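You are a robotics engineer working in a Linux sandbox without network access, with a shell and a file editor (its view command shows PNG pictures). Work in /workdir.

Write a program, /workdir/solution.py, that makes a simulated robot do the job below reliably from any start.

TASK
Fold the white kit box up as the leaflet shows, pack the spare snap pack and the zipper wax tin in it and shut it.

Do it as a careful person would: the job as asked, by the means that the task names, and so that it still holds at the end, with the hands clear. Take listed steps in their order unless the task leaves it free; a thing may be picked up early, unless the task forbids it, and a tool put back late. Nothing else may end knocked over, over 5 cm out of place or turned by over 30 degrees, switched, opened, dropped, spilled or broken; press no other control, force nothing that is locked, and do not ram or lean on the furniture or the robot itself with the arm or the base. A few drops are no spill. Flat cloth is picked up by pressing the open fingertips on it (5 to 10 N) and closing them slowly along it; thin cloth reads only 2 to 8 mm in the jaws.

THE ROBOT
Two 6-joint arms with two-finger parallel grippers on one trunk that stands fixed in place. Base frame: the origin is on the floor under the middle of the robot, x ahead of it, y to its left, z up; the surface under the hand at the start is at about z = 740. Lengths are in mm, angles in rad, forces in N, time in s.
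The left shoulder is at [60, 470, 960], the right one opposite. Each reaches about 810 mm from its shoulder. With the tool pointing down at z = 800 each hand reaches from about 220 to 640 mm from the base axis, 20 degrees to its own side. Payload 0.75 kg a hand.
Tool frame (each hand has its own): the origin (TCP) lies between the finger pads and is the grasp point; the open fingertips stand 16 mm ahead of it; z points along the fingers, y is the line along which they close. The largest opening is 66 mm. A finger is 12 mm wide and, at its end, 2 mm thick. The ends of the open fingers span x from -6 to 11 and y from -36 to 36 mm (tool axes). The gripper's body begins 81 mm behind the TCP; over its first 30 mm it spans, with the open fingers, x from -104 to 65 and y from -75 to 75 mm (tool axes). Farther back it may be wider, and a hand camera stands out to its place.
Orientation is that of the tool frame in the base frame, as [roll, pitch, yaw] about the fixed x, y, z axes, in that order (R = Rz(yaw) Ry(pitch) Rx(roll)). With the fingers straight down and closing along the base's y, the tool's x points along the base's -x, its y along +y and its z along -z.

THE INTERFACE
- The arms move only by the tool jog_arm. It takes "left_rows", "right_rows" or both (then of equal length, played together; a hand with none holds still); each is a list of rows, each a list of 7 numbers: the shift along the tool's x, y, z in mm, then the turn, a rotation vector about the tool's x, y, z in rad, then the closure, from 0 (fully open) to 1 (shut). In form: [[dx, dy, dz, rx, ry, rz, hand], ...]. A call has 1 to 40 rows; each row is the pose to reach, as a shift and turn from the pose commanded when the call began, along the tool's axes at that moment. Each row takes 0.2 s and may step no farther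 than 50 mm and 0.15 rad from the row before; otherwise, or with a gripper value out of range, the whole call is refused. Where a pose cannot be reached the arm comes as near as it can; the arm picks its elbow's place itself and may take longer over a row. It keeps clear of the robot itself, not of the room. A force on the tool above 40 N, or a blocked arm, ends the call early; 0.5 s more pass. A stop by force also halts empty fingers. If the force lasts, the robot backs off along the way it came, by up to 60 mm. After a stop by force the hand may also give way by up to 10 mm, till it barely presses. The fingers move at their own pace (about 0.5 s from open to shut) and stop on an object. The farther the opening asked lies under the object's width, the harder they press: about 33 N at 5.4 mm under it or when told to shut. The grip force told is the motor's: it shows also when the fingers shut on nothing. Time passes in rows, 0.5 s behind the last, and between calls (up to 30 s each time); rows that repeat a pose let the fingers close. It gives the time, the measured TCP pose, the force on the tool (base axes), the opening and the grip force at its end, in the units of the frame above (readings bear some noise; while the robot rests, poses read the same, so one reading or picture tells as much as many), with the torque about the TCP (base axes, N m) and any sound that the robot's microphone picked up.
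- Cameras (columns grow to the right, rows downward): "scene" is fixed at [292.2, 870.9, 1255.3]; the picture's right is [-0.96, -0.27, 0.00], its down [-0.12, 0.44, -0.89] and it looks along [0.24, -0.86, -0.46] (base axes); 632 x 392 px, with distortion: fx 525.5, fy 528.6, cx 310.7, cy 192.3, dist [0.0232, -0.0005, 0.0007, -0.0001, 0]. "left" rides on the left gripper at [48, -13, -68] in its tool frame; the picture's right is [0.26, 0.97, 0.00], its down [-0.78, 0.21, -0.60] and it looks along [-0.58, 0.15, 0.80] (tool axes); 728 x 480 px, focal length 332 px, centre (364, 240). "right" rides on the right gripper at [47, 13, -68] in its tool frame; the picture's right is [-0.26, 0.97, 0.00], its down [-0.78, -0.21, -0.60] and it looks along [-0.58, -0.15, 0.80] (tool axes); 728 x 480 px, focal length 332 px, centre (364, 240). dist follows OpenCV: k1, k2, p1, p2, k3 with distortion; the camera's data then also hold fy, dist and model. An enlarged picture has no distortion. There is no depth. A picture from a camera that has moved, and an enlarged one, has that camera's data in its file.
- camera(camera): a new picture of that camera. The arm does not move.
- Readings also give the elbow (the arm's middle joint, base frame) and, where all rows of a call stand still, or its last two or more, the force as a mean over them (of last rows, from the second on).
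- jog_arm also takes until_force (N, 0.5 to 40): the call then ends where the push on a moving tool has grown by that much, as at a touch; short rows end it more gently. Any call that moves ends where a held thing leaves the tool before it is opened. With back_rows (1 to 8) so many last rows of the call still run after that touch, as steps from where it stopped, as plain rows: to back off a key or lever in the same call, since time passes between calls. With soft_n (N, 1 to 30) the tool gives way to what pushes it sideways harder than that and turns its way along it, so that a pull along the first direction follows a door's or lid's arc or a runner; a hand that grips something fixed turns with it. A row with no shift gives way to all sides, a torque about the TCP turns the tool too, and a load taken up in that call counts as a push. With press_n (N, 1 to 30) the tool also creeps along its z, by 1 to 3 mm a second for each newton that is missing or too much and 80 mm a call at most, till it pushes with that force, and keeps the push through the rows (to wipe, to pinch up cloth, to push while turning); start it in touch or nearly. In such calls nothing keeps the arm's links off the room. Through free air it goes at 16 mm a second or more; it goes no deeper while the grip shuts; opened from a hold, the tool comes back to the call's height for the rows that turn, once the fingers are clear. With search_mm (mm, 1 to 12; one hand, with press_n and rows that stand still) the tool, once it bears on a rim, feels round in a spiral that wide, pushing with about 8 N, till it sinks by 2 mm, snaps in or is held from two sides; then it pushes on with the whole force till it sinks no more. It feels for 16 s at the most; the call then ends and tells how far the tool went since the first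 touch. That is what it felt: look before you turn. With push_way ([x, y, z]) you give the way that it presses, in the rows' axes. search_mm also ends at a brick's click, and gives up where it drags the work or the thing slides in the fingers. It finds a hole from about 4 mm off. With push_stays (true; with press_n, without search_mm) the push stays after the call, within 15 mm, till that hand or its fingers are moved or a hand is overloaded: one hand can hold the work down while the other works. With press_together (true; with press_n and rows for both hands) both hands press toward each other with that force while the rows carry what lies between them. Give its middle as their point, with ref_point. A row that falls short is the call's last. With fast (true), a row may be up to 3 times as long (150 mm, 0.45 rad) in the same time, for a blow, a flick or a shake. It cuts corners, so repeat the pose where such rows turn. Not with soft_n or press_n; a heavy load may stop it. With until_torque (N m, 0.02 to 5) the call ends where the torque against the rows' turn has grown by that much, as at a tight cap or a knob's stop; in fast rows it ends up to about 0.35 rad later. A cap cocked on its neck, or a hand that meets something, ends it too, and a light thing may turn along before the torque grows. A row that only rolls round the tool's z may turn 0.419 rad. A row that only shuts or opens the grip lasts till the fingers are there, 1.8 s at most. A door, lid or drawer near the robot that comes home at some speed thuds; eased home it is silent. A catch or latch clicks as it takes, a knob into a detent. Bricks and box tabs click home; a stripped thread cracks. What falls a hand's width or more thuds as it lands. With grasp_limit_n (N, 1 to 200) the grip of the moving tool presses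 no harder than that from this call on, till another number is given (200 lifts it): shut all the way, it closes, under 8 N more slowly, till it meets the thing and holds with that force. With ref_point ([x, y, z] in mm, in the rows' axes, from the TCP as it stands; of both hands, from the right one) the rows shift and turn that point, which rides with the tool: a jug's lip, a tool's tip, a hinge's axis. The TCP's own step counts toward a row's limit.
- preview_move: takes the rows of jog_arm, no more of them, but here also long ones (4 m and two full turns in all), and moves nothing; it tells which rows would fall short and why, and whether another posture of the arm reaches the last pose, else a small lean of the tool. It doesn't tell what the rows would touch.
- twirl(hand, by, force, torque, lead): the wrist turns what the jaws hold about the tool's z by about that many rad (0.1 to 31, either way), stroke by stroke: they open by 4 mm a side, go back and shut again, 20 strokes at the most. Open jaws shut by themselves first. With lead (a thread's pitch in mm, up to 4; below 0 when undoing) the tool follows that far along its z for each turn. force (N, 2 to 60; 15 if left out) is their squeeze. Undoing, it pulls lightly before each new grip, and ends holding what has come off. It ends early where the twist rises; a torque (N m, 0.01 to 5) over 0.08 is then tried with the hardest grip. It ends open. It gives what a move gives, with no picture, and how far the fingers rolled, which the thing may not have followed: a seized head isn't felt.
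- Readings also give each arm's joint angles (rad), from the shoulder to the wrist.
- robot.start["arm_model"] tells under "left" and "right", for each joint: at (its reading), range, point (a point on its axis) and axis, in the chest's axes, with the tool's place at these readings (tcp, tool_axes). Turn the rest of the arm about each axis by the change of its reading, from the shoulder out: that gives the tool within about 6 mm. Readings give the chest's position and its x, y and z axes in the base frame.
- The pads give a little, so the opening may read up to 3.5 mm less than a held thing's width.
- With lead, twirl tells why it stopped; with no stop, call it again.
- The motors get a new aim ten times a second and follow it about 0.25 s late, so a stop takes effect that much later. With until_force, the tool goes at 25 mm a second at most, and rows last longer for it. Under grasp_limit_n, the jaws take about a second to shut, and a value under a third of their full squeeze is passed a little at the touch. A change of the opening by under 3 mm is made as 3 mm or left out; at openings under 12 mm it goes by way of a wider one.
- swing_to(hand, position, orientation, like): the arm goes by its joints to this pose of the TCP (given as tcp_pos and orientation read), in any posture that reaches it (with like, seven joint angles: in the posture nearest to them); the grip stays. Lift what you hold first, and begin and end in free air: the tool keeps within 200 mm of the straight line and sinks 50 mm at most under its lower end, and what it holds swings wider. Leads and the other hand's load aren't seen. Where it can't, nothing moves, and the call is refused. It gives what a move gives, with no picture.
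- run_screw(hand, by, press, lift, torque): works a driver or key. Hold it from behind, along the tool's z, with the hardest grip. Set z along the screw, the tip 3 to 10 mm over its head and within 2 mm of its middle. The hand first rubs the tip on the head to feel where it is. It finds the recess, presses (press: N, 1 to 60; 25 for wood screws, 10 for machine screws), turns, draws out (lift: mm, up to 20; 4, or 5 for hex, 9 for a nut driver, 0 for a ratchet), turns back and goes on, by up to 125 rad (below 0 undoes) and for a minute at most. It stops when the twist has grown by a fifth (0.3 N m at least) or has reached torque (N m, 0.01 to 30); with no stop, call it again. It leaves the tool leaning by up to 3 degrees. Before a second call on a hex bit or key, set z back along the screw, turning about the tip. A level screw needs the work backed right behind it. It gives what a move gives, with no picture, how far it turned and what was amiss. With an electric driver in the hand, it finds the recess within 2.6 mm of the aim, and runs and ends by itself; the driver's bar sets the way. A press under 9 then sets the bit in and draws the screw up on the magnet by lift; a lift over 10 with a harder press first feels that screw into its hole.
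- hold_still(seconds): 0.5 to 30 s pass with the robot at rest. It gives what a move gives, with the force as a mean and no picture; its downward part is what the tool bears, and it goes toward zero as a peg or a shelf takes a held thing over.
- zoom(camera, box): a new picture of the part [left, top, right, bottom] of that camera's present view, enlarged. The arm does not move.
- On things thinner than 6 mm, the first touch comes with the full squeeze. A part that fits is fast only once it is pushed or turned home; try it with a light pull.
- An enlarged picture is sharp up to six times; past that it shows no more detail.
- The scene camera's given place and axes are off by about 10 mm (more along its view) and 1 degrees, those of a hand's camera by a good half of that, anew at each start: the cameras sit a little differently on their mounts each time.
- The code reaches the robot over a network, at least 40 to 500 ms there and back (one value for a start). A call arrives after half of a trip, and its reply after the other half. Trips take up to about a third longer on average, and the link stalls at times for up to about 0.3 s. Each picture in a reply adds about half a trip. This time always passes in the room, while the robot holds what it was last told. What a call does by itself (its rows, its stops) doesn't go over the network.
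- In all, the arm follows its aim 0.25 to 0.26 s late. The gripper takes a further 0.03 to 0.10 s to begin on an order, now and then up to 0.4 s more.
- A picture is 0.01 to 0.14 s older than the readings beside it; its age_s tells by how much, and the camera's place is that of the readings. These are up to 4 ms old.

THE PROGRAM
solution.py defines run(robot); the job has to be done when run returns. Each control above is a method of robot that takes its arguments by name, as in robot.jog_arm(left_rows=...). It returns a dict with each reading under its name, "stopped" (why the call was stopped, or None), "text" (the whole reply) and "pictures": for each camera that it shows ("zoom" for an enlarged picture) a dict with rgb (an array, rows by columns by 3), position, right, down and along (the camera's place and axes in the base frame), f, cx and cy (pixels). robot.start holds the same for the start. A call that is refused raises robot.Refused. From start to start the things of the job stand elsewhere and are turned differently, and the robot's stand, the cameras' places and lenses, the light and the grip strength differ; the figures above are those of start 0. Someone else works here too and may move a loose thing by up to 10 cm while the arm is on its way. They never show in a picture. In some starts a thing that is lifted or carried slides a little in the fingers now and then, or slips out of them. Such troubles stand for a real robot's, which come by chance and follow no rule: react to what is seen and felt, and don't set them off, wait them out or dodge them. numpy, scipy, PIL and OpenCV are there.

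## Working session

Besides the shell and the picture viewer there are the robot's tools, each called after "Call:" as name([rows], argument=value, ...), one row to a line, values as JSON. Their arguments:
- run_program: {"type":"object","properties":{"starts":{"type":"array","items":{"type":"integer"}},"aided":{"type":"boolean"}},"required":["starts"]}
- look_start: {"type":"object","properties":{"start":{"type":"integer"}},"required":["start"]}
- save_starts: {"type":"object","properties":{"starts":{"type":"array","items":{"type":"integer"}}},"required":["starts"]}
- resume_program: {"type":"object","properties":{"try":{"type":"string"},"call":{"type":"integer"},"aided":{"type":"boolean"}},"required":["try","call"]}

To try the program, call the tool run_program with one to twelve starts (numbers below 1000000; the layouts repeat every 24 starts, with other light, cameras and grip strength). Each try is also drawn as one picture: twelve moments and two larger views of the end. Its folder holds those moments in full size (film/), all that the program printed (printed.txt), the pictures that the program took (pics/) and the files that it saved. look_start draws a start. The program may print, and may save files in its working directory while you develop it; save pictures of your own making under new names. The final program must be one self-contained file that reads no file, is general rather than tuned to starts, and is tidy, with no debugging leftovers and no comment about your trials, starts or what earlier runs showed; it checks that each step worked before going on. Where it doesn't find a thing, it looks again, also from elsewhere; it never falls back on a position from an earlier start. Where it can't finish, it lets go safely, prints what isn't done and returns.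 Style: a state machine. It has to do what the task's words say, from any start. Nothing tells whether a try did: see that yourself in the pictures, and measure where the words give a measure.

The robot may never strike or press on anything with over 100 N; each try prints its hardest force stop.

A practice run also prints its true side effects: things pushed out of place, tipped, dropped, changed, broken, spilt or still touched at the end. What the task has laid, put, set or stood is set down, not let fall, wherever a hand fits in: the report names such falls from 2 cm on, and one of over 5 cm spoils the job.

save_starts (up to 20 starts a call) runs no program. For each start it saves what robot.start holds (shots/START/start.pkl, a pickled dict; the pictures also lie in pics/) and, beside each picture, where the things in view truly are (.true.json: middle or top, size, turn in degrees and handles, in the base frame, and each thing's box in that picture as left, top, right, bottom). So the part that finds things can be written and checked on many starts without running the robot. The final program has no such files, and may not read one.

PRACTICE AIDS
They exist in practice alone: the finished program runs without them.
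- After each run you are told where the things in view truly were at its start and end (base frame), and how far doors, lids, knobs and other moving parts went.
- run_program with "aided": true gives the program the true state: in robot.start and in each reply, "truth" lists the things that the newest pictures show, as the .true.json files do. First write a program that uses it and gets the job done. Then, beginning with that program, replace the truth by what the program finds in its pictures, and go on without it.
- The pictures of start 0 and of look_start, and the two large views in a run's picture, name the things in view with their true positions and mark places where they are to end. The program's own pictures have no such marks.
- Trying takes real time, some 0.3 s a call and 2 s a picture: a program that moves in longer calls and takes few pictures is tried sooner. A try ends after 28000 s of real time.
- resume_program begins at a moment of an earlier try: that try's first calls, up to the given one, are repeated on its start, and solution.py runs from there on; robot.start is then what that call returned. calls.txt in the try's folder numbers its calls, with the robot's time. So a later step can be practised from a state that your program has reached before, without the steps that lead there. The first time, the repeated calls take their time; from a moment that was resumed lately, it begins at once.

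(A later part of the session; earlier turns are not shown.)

```bash
cd /workdir && ls && wc -l src/*.py
```

```text
a1.py
a2.py
brief.py
build.py
dev.sh
ds.py
e.py
ed.py
fit0.py
fit1.py
fit2.py
fit3.py
fits.pkl
flaps.pkl
geo0.py
geo1.py
keep
lk.py
mc.sh
mean.npy
mock.py
mockall.sh
mont.py
pics
plan.py
rooms.pkl
runs
scenes.pkl
shots
solution.py
src
start0
t1.py
t10.py
t11.py
t12.py
t13.py
t14.py
t15.py
t16.py
t17.py
t18.py
t19.py
t2.py
t20.py
t21.py
t22.py
t23.py
t24.py
t25.py
t26.py
t27.py
t28.py
t29.py
t3.py
t30.py
t31.py
t32.py
t33.py
t34.py
t35.py
t36.py
t37.py
t38.py
t39.py
t4.py
t40.py
t41.py
t42.py
t43.py
t44.py
t45.py
t46.py
t47.py
t48.py
t49.py
t5.py
t50.py
t51.py
t52.py
t53.py
t6.py
t7.py
t8.py
t9.py
tk.sh
top.py
    79 src/base.py
    58 src/calib.py
   135 src/card.py
   360 src/craft.py
    86 src/dev.py
    27 src/dev2.py
    40 src/dev3.py
    42 src/hand0.py
   201 src/job.py
    32 src/kin0.py
   227 src/motion.py
   127 src/ops.py
   292 src/pack.py
   398 src/rig.py
    81 src/room.py
   276 src/sight.py
   115 src/space.py
    74 src/things.py
  2650 total
```

```bash
cd /workdir && diff -r keep/src_079 src -x __pycache__ | head -200; cat mockall.sh mc.sh dev.sh
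```

```text
diff -r -x __pycache__ keep/src_079/base.py src/base.py
18a19,22
> class Blocked(Stuck):
>     """An arm was stopped before its goal."""
> 
> 
diff -r -x __pycache__ keep/src_079/craft.py src/craft.py
85a86
>         self.blocked = []
113c114
<         return not self.walled() or self.imagine(goal, lambda rig: any(rig.drags(path[:-4:-1])))
---
>         return not self.walled() or (self.imagine(goal, lambda rig: any(rig.drags(path[:-4:-1]))) and any(self.drags(path[:2])))
123a125,128
>     def untroubled(self, box):
>         """Whether the arms have not been blocked again and again with the box lying about there."""
>         return sum(box.apart(other) < 20 for other in self.blocked) < 2
> 
128c133
<             if found := self.imagine(self.box, plan):
---
>             if self.untroubled(self.box) and (found := self.imagine(self.box, plan)):
130c135,136
<             stations = (box for box in self.stations(*places) if all(box.apart(other) > 40 for other in futile))
---
>             stations = filter(self.untroubled, self.stations(*places))
>             stations = (box for box in stations if all(box.apart(other) > 40 for other in futile))
185c191
<     def helper(self, worker, spots, way, bends, height=2 * HALF_CARD):
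---
>     def helper(self, worker, spots, way, bends):
188,189c194,196
<         taken = Sweep(worker, [self.above(worker, way[0])] + way + [self.above(worker, way[-1])], walls[walls[:, 2] > TABLE + height + 1])
<         return {OTHER[worker]: self.holder(OTHER[worker], [self.box.point(u, v, height) for u, v in spots], taken)}
---
>         taken = Sweep(worker, [self.above(worker, way[0])] + way + [self.above(worker, way[-1])])
>         points = [self.box.point(u, v, 2 * HALF_CARD) for u, v in spots]
>         return {OTHER[worker]: self.holder(OTHER[worker], points, taken, walls)}
200c207
<         raise Stuck("a finger was stopped")
---
>         raise Blocked("a finger was stopped")
diff -r -x __pycache__ keep/src_079/job.py src/job.py
175c175,177
<                 self.state, step = (step or getattr(self, self.state))(), None
---
>                 following, step = (step or getattr(self, self.state))(), None
>                 if following != self.state:
>                     self.state, self.blocked = following, []
180a183
>                 self.blocked += [self.box] * isinstance(trouble, Blocked)
diff -r -x __pycache__ keep/src_079/ops.py src/ops.py
108c108
<         s.__dict__={'doubted':None,'unsure':[],'held':None,'misses':Counter()}|s.__dict__
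---
>         s.__dict__={'doubted':None,'unsure':[],'held':None,'blocked':[],'misses':Counter()}|s.__dict__
diff -r -x __pycache__ keep/src_079/rig.py src/rig.py
263c263
<                 raise Stuck("an arm was stopped on its way")
---
>                 raise Blocked("an arm was stopped on its way")
279c279
<             raise Stuck("a hand met something on its way down")
---
>             raise Blocked("a hand met something on its way down")
290,291c290,291
<     def holder(self, hand, spots, taken):
<         """The best way for a hand to press on one of the spots, which are given best first."""
---
>     def holder(self, hand, spots, taken, walls):
>         """The best way for a hand to press on one of the spots, given best first, clear of the other hand and of the walls."""
302,303c302,303
<                 room = taken.leaves(step)
<                 if room > best[0]:
---
>                 rooms = taken.leaves(step), clearance(hand, step, walls)
>                 if min(rooms) > 6 and (room := min(rooms[0] - 5, rooms[1])) > best[0]:
305c305
<                 if room > 12:
---
>                 if best[0] > 10.5:
307c307
<         if best[0] < 6:
---
>         if best[1] is None:
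diff -r -x __pycache__ keep/src_079/space.py src/space.py
59c59
<     """The room that an arm passes through, and other points for the other arm to keep away from."""
---
>     """The room that an arm passes through."""
61c61
<     def __init__(self, hand, steps, *others):
---
>     def __init__(self, hand, steps):
64c64
<         self.points = np.vstack([thinned(np.vstack([hand_points(hand, step) for step in steps]), 9), *others])
---
>         self.points = thinned(np.vstack([hand_points(hand, step) for step in steps]), 9)
#!/bin/bash
# mockall.sh starts...
cd /workdir; printf '%s\n' "$@" | xargs -P2 -I{} sh -c 'python mock.py {} > /tmp/mock_{}.txt 2>&1'; for n in "$@"; do sed 's/#//g; s/\. */ /g' /tmp/mock_$n.txt | cut -c1-${W:-700}; done
#!/bin/bash
# mc.sh numbers... (>=24: noisy mock; layout n%24); prints only what is not plain success
cd /workdir; printf '%s\n' "$@" | xargs -P2 -I{} sh -c 'timeout 600 python -u mock.py {} > /tmp/mock_{}.txt 2>&1'
for n in "$@"; do echo "$n($((n%24))) $(grep -o "WARN[^]]*\]\|END.*\|While[^.]*\|Traceback.*\|[A-Za-z]*Error.*" /tmp/mock_$n.txt | grep -v "back': [0-9]*} \['fetch\|stand': 1} \['ears" | sed 's/WARN call [0-9]*//; s/ ok//; s/calls//; s/END done [0-9]*/OK/' | uniq -c | tr -s ' \n' ' ' | cut -c1-${W:-420})"; done
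cat > /workdir/solution.py <<'F'
import sys; sys.path.insert(0,'/workdir/src')
from ops import *
def run(robot):
    go(robot)
F
```

```bash
cd /workdir && cat src/job.py src/pack.py
```

```text
from pack import *
# ---8<---
# ---------------------------------------------------------------- the job

# For each kind of panel: how far it is turned, for how many seconds, how far at most, where it should come to rest, and where at least.
BENDS = {"side": (158, 6, 168, 88.5, 85), "front": (92, 3, 92, 45, 28), "wing": (168, 5, 176, 97, 92),
         "flap": (120, 2, 135, 60, 48), "back": (97, 4, 100, 40, 28)}
ATTEMPTS = 7
# The states that do the job, in their order, and what each does.
STEPS = {"survey": "finding the box", "sides": "raising the sides", "ears": "turning the ears in", "front": "raising the front wall",
         "roll": "rolling the front wall in", "lock": "locking its tabs", "wings": "folding the lid's wings",
         "flap": "folding the lid's flap", "back": "raising the back wall", "pack": "packing the snap pack and the tin",
         "lower": "lowering the lid", "tuck": "tucking the flap in", "shut": "pressing the lid shut"}


class Job(Packer):
    """The state machine. Each state does one thing, looks at the result, and names the state to go on with."""

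    def __init__(self, robot):
        super().__init__(robot)
        self.tops = {name: bend[0] for name, bend in BENDS.items()}
        self.attempts = Counter()
        self.state = "survey"

    def attempt(self, what):
        self.attempts[what] += 1
        if self.attempts[what] > ATTEMPTS:
            raise GiveUp(f"{what} did not work")

    def bend(self, *names):
        """Folds the first of the panels that does not stand high enough yet; tells whether there was one."""
        _, seconds, most, rest, least = BENDS[kind(names[0])]
        for name in names:
            if self.box.angles[name] < least:
                self.attempt(f"folding {name}")
                self.turn_up(name, self.tops[kind(name)], seconds, rest)
                self.look()
                self.misses[name] += self.box.angles[name] < 10
                if self.box.angles[name] > 0.7 * rest:
                    self.tops[kind(name)] = min(most, self.tops[kind(name)] + (rest - self.box.angles[name]) / SET)
                return True
        return False

    def survey(self):
        self.attempt(STEPS["survey"])
        self.calibrate()
        self.look()
        return "sides"

    def sides(self):
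        return "sides" if self.bend(("side", -1), ("side", 1)) else "ears"

    def ears(self):
        for s, w in itertools.product((-1, 1), (1, -1)):
            if self.box.angles["ear", s, w] < 65:
                self.attempt(f"folding {'ear', s, w}")
                self.fold_ear(s, w)
                self.look()
                return "ears"
        return "front"

    def front(self):
        return "front" if self.bend("front") else "roll"

    def roll(self):
        self.attempt(STEPS["roll"])
        self.roll_front()
        return "lock" if self.stays_rolled() else "roll"

    def stays_rolled(self):
        self.box = self.box.bent(ROLLED)
        self.unsure = ["front"] if self.clicks >= 2 else ["front", "top", "inner"]
        self.look()
        if rolled := self.box.angles["front"] > 80 and self.curl() > 150:
            self.box = self.box.bent(ROLLED)
        return rolled

    def lock(self):
        """Presses the tabs home. If their clicks are not heard, it presses over each and looks whether the wall stays rolled."""
        self.attempt(STEPS["lock"])
        for across in (0, 47, -47):
            self.lock_tabs(across)
            if self.clicks >= 2:
                break
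        return "wings" if self.stays_rolled() else "roll"

    def wings(self):
        return "wings" if self.bend(("wing", -1), ("wing", 1)) else "flap"

    def flap(self):
        return "flap" if self.bend("flap") else "back"

    def back(self):
        return "back" if self.bend("back") else "pack"

    def pack(self):
        for item in self.items:
            if not item.seen:
                self.search(item)
            item.packed = item.put and self.lies_inside(item)
        if not any(item.packed for item in self.items):
            self.arrange(lambda rig: rig.plan_shut(), *STATIONS["lid"])
        if not (left := [item for item in self.items if not item.packed]):
            return "lower"
        item = min(left, key=lambda item: (not self.can_transfer(item, self.places_inside(item)), self.room.depth(item.T[:3, 3])))
        if not self.can_transfer(item, self.places_inside(item)):
            self.arrange(lambda rig: rig.plan_fetch(item, rig.places_inside(item)), *STATIONS["lid"])
        self.shift(item, self.places_inside(item))
        return "pack"

    def shift(self, item, places):
        """Takes a thing to one of the places, or draws it nearer if it lies too far off for that."""
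        if self.can_transfer(item, places):
            self.attempt(f"taking the {item.name}")
            self.transfer(item, places)
        else:
            self.attempt(f"drawing the {item.name} nearer")
            self.fetch(item, places)
        self.look()

    def lower(self):
        self.attempt(STEPS["lower"])
        if self.slope() > 159:
            self.reach_for_lid()
            return "shut"
        self.lower_lid()
        return "tuck"

    def tuck(self):
        self.attempt(STEPS["tuck"])
        self.poise_lid()
        if self.tuck_flap(min(122, 107 + 3 * self.attempts[STEPS["tuck"]])) and self.flap_inside():
            return "shut"
        self.turn_lid(TUCK_SLOPE, 20, [0])
        return "tuck"

    def shut(self):
        self.press_lid()
        self.wait(3)
        self.look()
        return "done" if self.slope() > 172 else "lower"

    def make_room(self):
        """Sets the things to pack aside, out of the way of the folding."""
        for item in self.items:
            if not item.seen:
                self.search(item)
        if all(item.put for item in self.items):
            raise Stuck("there is no place on the table where the hands have room for it")
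        while loose := [item for item in self.items if not item.put]:
            item = min(loose, key=lambda item: self.room.depth(item.T[:3, 3]))
            self.shift(item, self.places_aside(item))
        return self.state

    def recover(self):
        self.back_off()
        if self.state != "survey":
            self.look()
        return "lower" if self.state in ("tuck", "shut") else self.state

    def back_off(self):
        """Puts back a thing that is still held, lets go of the card, and takes the hands away."""
        if self.held and self.holds_item():
            self.set_down(self.held[2])
        self.held = None
        for hand in HANDS:
            self.grip(hand, min(OPEN, self[hand].gap + 20), grasp_limit_n=200)
        self.park(*HANDS)

    def run(self):
        """Goes from state to state. After a trouble it takes the hands away, looks, and takes the state up again."""
        step = None
        while self.state != "done":
            try:
                following, step = (step or getattr(self, self.state))(), None
                if following != self.state:
                    self.state, self.blocked = following, []
            except Crowded:
                step = self.make_room
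            except (Stuck, ValueError, self.robot.Refused) as trouble:
                print(f"While {STEPS[self.state]}: {trouble}.")
                self.attempt(f"getting on with {STEPS[self.state]}")
                self.blocked += [self.box] * isinstance(trouble, Blocked)
                step = self.recover

    def give_up(self, reason):
        left = list(STEPS.values())[list(STEPS).index(self.state):]
        print(f"Giving up, as {reason}. Not done: {', '.join(left)}.")
        try:
            self.back_off()
        except (Stuck, self.robot.Refused) as trouble:
            print(f"The hands are not clear: {trouble}.")


def run(robot):
    job = Job(robot)
    try:
        job.run()
        print("The box is folded, packed and shut.")
    except GiveUp as reason:
        job.give_up(reason)
from craft import *
# ---8<---
# ---------------------------------------------------------------- packing and shutting

SQUEEZE = 14.0
FLAP = 45.8
TUCK_SLOPE = 149


class Packer(Folder):
    """Puts the things into the box and shuts it."""

    def __init__(self, robot):
        super().__init__(robot)
        self.held = self.on_lid = None

    # -- packing

    def lies_inside(self, item):
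        """Whether the thing lies on the box's floor, clear of where the wings and the flap come down."""
        corners = apply(inv(self.box.T) @ item.T, item.corners)
        return np.abs(corners[:, 0]).max() < 75 and np.abs(corners[:, 1] - 5).max() < 56

    def places_inside(self, item):
        """Where on the box's floor the thing may be put, beside what lies there already."""
        taken = [apply(inv(self.box.T) @ other.T, other.corners)[:, 0] for other in self.items
                 if other is not item and other.packed]
        half, places = item.corners[:, 0].max(), []
        for side in (1, -1):
            inner = max((side * corners).max() for corners in taken) if taken else -np.inf
            if inner + 2 * half + 5 < 72:
                across = np.clip((inner + 72) / 2, abs(item.across), 70 - half) if taken else abs(item.across)
                places.append(self.box.T @ pose(p=[side * across, 3, 2 * HALF_CARD]))
        return places

    def places_aside(self, item):
        """Free places on the table, as far out along its edge as each hand reaches on its own side."""
        trial, places = self.without(item), []
        taken = np.vstack([card_points(self.box), trial.obstacles])
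        spots = sorted(itertools.product(range(50, 320, 10), range(330, 900, 10)), key=lambda spot: 2 * spot[0] - spot[1])
        grasps = [grasp for grasp, turns in item.grasps() if 0 in turns]
        for hand, side in zip(HANDS, (1, -1)):
            points = filter(self.room.bare, (self.table_point(depth, side * across) for depth, across in spots))
            poses = (pose(rot(Z * turn * RAD), point) for point in points for turn in range(0, 180, 15))
            free = (T for T in poses if (np.abs(apply(inv(T), taken)) - item.corners.max(0))[:, :2].max(1).min() > 10)
            reached = (T for T in free if any(trial.allowed(hand, [Step(pose(p=up * Z) @ T @ grasp, OPEN) for up in (0, 80)])
                                              for grasp in grasps))
            places += itertools.islice(reached, 4)
        return places

    def without(self, item, leeway=0):
        """The same scene, in which the thing is no obstacle and the hand may go so much nearer to the table's back."""
        trial = copy.copy(self)
        trial.items = [other for other in self.items if other is not item]
        trial.room = copy.copy(self.room)
        trial.room.back += leeway
        return trial

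    def plan_transfer(self, item, places):
        """A hand, and its poses for taking the thing and for setting it down at one of the places."""
        trial = self.without(item, 10 * item.put)
        walls, options = standing(self.box), []

        def fits(hand, step, room):
            return trial.allowed(hand, [step, step.shifted(80 * Z)]) and clearance(hand, step, walls) > room
        for hand, (grasp, turns) in itertools.product(HANDS, item.grasps()):
            pick = next((step for gap in (OPEN, item.width + 10) if fits(hand, step := Step(item.T @ grasp, gap), 3)), None)
            for turn, place in itertools.product(turns, places) if pick else ():
                put = Step(place @ pose(rot(Z * turn * RAD)) @ grasp, item.width + 9)
                if fits(hand, put, 1):
                    spare = min(0.3, *(self[hand].spare(step.T) for step in (pick, put)))
                    wrist = abs(joints(hand, pick.T)[5] - joints(hand, put.T)[5])
                    options.append((spare - 2 * (1 + grasp[2, 2]) - 0.03 * wrist, hand, pick, put))
        if not options:
            raise Stuck(f"no hand can take the {item.name} to its place")
        return max(options, key=lambda option: option[0])[1:]

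    def can_transfer(self, item, places):
        return bool(self.imagine(self.box, lambda rig: rig.plan_transfer(item, places)))

    def aim_at(self, hand, item):
        """Looks at the thing from the hand above it; tells whether it lies where it was thought to."""
        view = self.picture(hand)
        share, T = item.fit(view, item.T, 10)
        if share < 0.5:
            self.spot_items([view, self.picture("scene")])
            return False
        moved, item.T = offset(T, item.T), T
        return np.linalg.norm(moved[:2]) < 8 and abs(moved[5]) < 0.15

    def transfer(self, item, places):
        """Takes the thing and sets it down at one of the places, carrying it as low as the walls allow."""
        for _ in range(4):
            hand, pick, put = self.plan_transfer(item, places)
            self.approach(**{hand: pick.shifted(70 * Z)})
            before = item.T
            if self.aim_at(hand, item):
                break
            if not item.seen:
                raise Stuck(f"the {item.name} is no longer there")
        else:
            raise Stuck(f"the {item.name} does not stay in one place")
        pick = Step(item.T @ inv(before) @ pick.T, pick.gap)
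        self.place(60, **{hand: [pick.shifted(30 * Z), pick]})
        self.grip(hand, 0, grasp_limit_n=SQUEEZE)
        self.held, item.put = (hand, item, pick), False
        self.probe(hand, pick)
        self.carry_item([Step(pick.shifted(70 * Z).T, 0.0)], 80)
        self.set_down(put, self.confirm)
        item.put = True
        self.park(hand)

    def holds_item(self):
        hand, item, _ = self.held
        return item.width - 7 < self[hand].gap < item.width + 4

    def carry_item(self, way, speed):
        hand, item, _ = self.held
        if not (self.holds_item() and self.place(speed, 2.5, **{hand: way}) and self.holds_item()):
            raise Stuck(f"the {item.name} is not in the fingers")

    def set_down(self, put, check=None):
        """Takes the held thing over the walls to a place, lowers it until it is borne there, and lets it go."""
        hand, item, pick = self.held
        self.carry_item(self.route(hand, self[hand].step, Step(put.shifted(68 * Z).T, 0.0), 1, TABLE + 72), 150)
        if check:
            check()
        self.carry_item([Step(put.shifted(8 * Z).T, 0.0)], 60)
        self.move(20, **{hand: [Step(put.T, 0.0, -1.5 * Z)]})
        self.probe(hand, put)
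        self.grip(hand, put.gap, grasp_limit_n=200)
        self.held, item.T = None, put.T @ inv(pick.T) @ item.T
        self.move(60, True, **{hand: [self[hand].step.shifted(70 * Z)]})

    def plan_fetch(self, item, places):
        """A way for a fingertip to draw a far thing over the table to where a hand can take it to one of the places."""
        top = apply(item.T, THICKNESS * Z) - 8 * lift(self.room.inward)
        trial = self.without(item, max(10, self.room.depth(top) + 28 - self.room.back))
        others = np.vstack([card_points(self.box), trial.obstacles])
        hand = min(HANDS, key=lambda hand: np.linalg.norm(top - SHOULDER[hand]))
        heading, there = heading_of(top - SHOULDER[hand]), copy.copy(item)
        shifts = [rot(Z * (heading + turn) * RAD) @ X * -far for far in range(50, 200, 35) for turn in range(-75, 76, 15)]
        room = min(48, np.linalg.norm((others - top)[:, :2], axis=1).min() - 3)
        shifts.sort(key=lambda shift: max(500, np.linalg.norm((top + shift - SHOULDER[hand])[:2])) + 0.2 * np.linalg.norm(shift))
        for shift in shifts:
            there.T = pose(p=0.8 * shift) @ item.T
            gaps = np.linalg.norm((others[:, None] - [top + shift * t for t in (0.25, 0.5, 0.75, 1)])[..., :2], axis=-1)
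            if gaps.min() < room or self.room.depth(top + shift) < 60 or not self.without(item).can_transfer(there, places):
                continue
            for pitch, swing, roll in itertools.product((75, 65, 58, 52), (0, -15, 15), (0, 90, -90, 150, -150)):
                way = [fingertip(pointing(heading + swing, pitch, roll), top + shift * t) for t in np.linspace(0, 1, 5)]
                way.insert(0, Step(way[0].shifted(60 * Z).T, OPEN))
                if trial.allowed(hand, way) and widest_turn(hand, way) < 0.8:
                    if all(clearance(hand, step, standing(self.box)) > 8 for step in way):
                        return hand, way
        raise Stuck(f"the {item.name} is out of reach")

    def fetch(self, item, places):
        hand, (over, *way) = self.plan_fetch(item, places)
        self.approach(**{hand: over})
        before = item.T
        if self.aim_at(hand, item):
            way = [step.shifted(item.T[:3, 3] - before[:3, 3]) for step in way]
            self.place(60, **{hand: [way[0].shifted(10 * Z)]})
            self.move(30, **{hand: [way[0], Step(way[0].T, 0.0, -6 * Z)]})
            self.move(50, **{hand: [Step(step.T, 0.0, -6 * Z) for step in way[1:]]})
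            self.release(hand)
        self.park(hand)

    # -- shutting

    def slope(self):
        return self.box.angles["back"] + self.box.angles["lid"]

    def closed_to(self, slope, flap=None):
        """The box with its lid turned so far over from flat, the back wall having gone first."""
        back = min(90, slope - ramp(slope, (40, 0), (100, 10)))
        return self.box.bent({"back": back, "lid": slope - back, "flap": flap or self.box.angles["flap"]})

    def closer(self, slope, swing, flip):
        """The shut fingers on the outside of the lid. They begin at its end and slide toward its crease."""
        point = apply(self.closed_to(slope).frames()["lid"], [0, LID_END - ramp(slope, (60, 12), (125, 63)), -HALF_CARD])
        R = Crease(self.box, "back").facing(ramp(slope, (90, 32), (150, 50)), swing, flip)
        return Step(holding(R, [2.5, 0, TIP], point), 0.0)

    def tucks(self, top):
        """Ways for the free hand: a fence before the front wall, then the upright back of a finger pushes the flap's edge in."""
        crease, back = Crease(self.box, "front"), self.box.T[:3, 1]
        box = self.box if abs(self.slope() - TUCK_SLOPE) < 8 else self.closed_to(TUCK_SLOPE)
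        first = np.clip(box.angles["flap"], 50, 70) - 12
        edges = [apply(box.bent({"flap": flap}).frames()["flap"], [0, LID_END + FLAP, -HALF_CARD])
                 for flap in np.linspace(first, top + TUCK_SLOPE - box.angles["back"] - box.angles["lid"], 8)]
        points = [edge - min(below, edge[2] - TABLE - 64) * Z for edge, below in zip(edges, np.linspace(7, 12, 8))]
        for swing, flip, pitch in itertools.product(SWINGS, (90, -90), (45, 55)):
            low, steep = (crease.facing(p, swing, flip) for p in (pitch, 72))
            corner = [2.5, math.copysign(2, steep[:, 1] @ back), TIP]
            fence = Step(holding(low, corner, self.box.point(0, -69, 45)), 0.0)
            arc = [Step(holding(steep, corner, point), 0.0) for point in points]
            yield [fence.shifted(-30 * back), fence], [arc[0].shifted(-25 * back)], arc

    def plan_tuck(self, hand, turned, top):
        """The free hand's way, clear of the hand on the lid."""
        swept = np.vstack([standing(self.closed_to(slope), ["front", "top", "inner"]) for slope in range(TUCK_SLOPE, 105, -8)])
        taken = Sweep(hand, [self.closer(slope, *turned) for slope in (TUCK_SLOPE, 166)])
        ways = ((fence, start, arc) for fence, start, arc in self.tucks(top)
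                if taken.leaves(arc[-1]) > 6 and clearance(OTHER[hand], fence[-1], swept) > 5)
        return self.choose(OTHER[hand], ways, standing(self.box, carried_by("back")), 0)

    def plan_shut(self):
        """The hand for the lid and how it is turned, and the other hand's way to its place as a fence."""
        hand = Crease(self.box, "back").hand()
        for turned in itertools.product(SWINGS, (90, -90)):
            way = [self.closer(slope, *turned) for slope in np.linspace(25, 180, 12)]
            if self.passable(hand, way):
                if tuck := self.imagine(self.box, lambda rig: rig.plan_tuck(hand, turned, 113)):
                    return hand, turned, tuck[0]
        raise Stuck("the hands have no room to shut the box")

    def insist(self, hand, goal, way, forces):
        """Pushes harder while the fingertip stays behind its goal; gives how far behind it is in the end."""
        for force in forces:
            if (tip_of(goal.T) - self[hand].tip) @ way > 2.5:
                self.probe(hand, goal)
                self.work(20, hand, [Step(goal.T, 0.0, force * way)])
        self.probe(hand, goal)
        return (tip_of(goal.T) - self[hand].tip) @ way

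    def turn_lid(self, slope, speed, forces):
        """Takes the finger on the lid to a slope, bearing down with one force after the other; tells whether the lid came along."""
        hand, turned = self.on_lid
        slopes = np.linspace(self.slope(), slope, 2 + round(abs(slope - self.slope()) / 10))[1:]
        way = [Step(self.closer(s, *turned).T, 0.0, -forces[0] * Z) for s in slopes]
        self.unsure = ["back", "lid"]
        self.work(speed, hand, way)
        self.box = self.closed_to(slope)
        return self.insist(hand, way[-1], -Z, forces[1:]) < 5

    def reach_for_lid(self):
        """Sets one hand behind the lid and the other as a fence before the front wall; gives the fence's way back."""
        hand, turned, fence = self.arrange(lambda rig: rig.plan_shut(), *STATIONS["lid"])
        first = self.closer(self.slope() - 15, *turned)
        self.on_lid = hand, turned
        self.approach(**{hand: first.shifted(30 * self.box.T[:3, 1]), OTHER[hand]: fence[0]})
        self.place(50, **{hand: [first], OTHER[hand]: fence[1:]})
        return {OTHER[hand]: fence[:1]}

    def lower_lid(self):
        """Pushes the back wall upright and the lid over until its flap hangs just above the front wall."""
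        away = self.reach_for_lid()
        self.turn_lid(TUCK_SLOPE, 40, (0, 1.5, 3, 5, 7))
        self.move(60, True, **away)

    def poise_lid(self):
        """Looks at the lid and corrects it: too low, the flap meets the wall; too high, the finger slips under the flap."""
        for _ in range(3):
            self.follow()
            self.unsure = ["back", "lid"]
            if abs(self.slope() - TUCK_SLOPE) < 4.5 or self.slope() > 170:
                return
            self.turn_lid(TUCK_SLOPE, 20, (0, 1.5, 3, 5) if self.slope() < TUCK_SLOPE else [0])

    def tuck_flap(self, top):
        """Bends the flap in with the free hand and lowers the lid with it; tells whether the lid went down freely."""
        hand, back = OTHER[self.on_lid[0]], self.box.T[:3, 1]
        fence, start, arc = self.plan_tuck(*self.on_lid, top)
        if widest_turn(hand, [self[hand].step] + start) > 1.5:
            self.approach(**{hand: start[0]})
        self.place(60, **{hand: start})
        self.work(25, hand, arc)
        self.insist(hand, arc[-1], back, (0.7, 1.4, 2.1))
        free = self.turn_lid(166, 20, (3, 5, 7, 9))
        self.move(50, True, **{hand: [arc[-1].shifted(10 * Z - 45 * back), Step(fence[0].shifted(-30 * back).T, OPEN)]})
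        return free

    def flap_inside(self):
        """Whether the front wall looks even. A flap that sticks out ends there in a bright edge, with a shadow under it."""
        view = self.picture(OTHER[self.on_lid[0]])
        across, height = np.meshgrid(np.arange(-56, 57, 4), np.arange(8, 47))
        colours, seen = view.colours(apply(self.box.T, np.stack([across, np.full(across.shape, -68), height], -1)))
        light = np.log(colours.mean(-1)[:, seen.all(0)] + 8)
        return light.size > 0 and np.median(light[4:] - light[:-4], axis=1).max() < 0.8

    def press_lid(self):
        hand, turned = self.on_lid
        self.turn_lid(180, 20, (0, 2, 4, 6))
        self.move(20, **{hand: [Step(self.closer(180, *turned).T, 0.0, self[hand].push - 3 * Z)]})
        self.probe(hand)
        self.wait(6)
        self.box = self.box.bent(SHUT)
        self.release(hand)
        self.park(OTHER[hand])
        self.park(hand)
```

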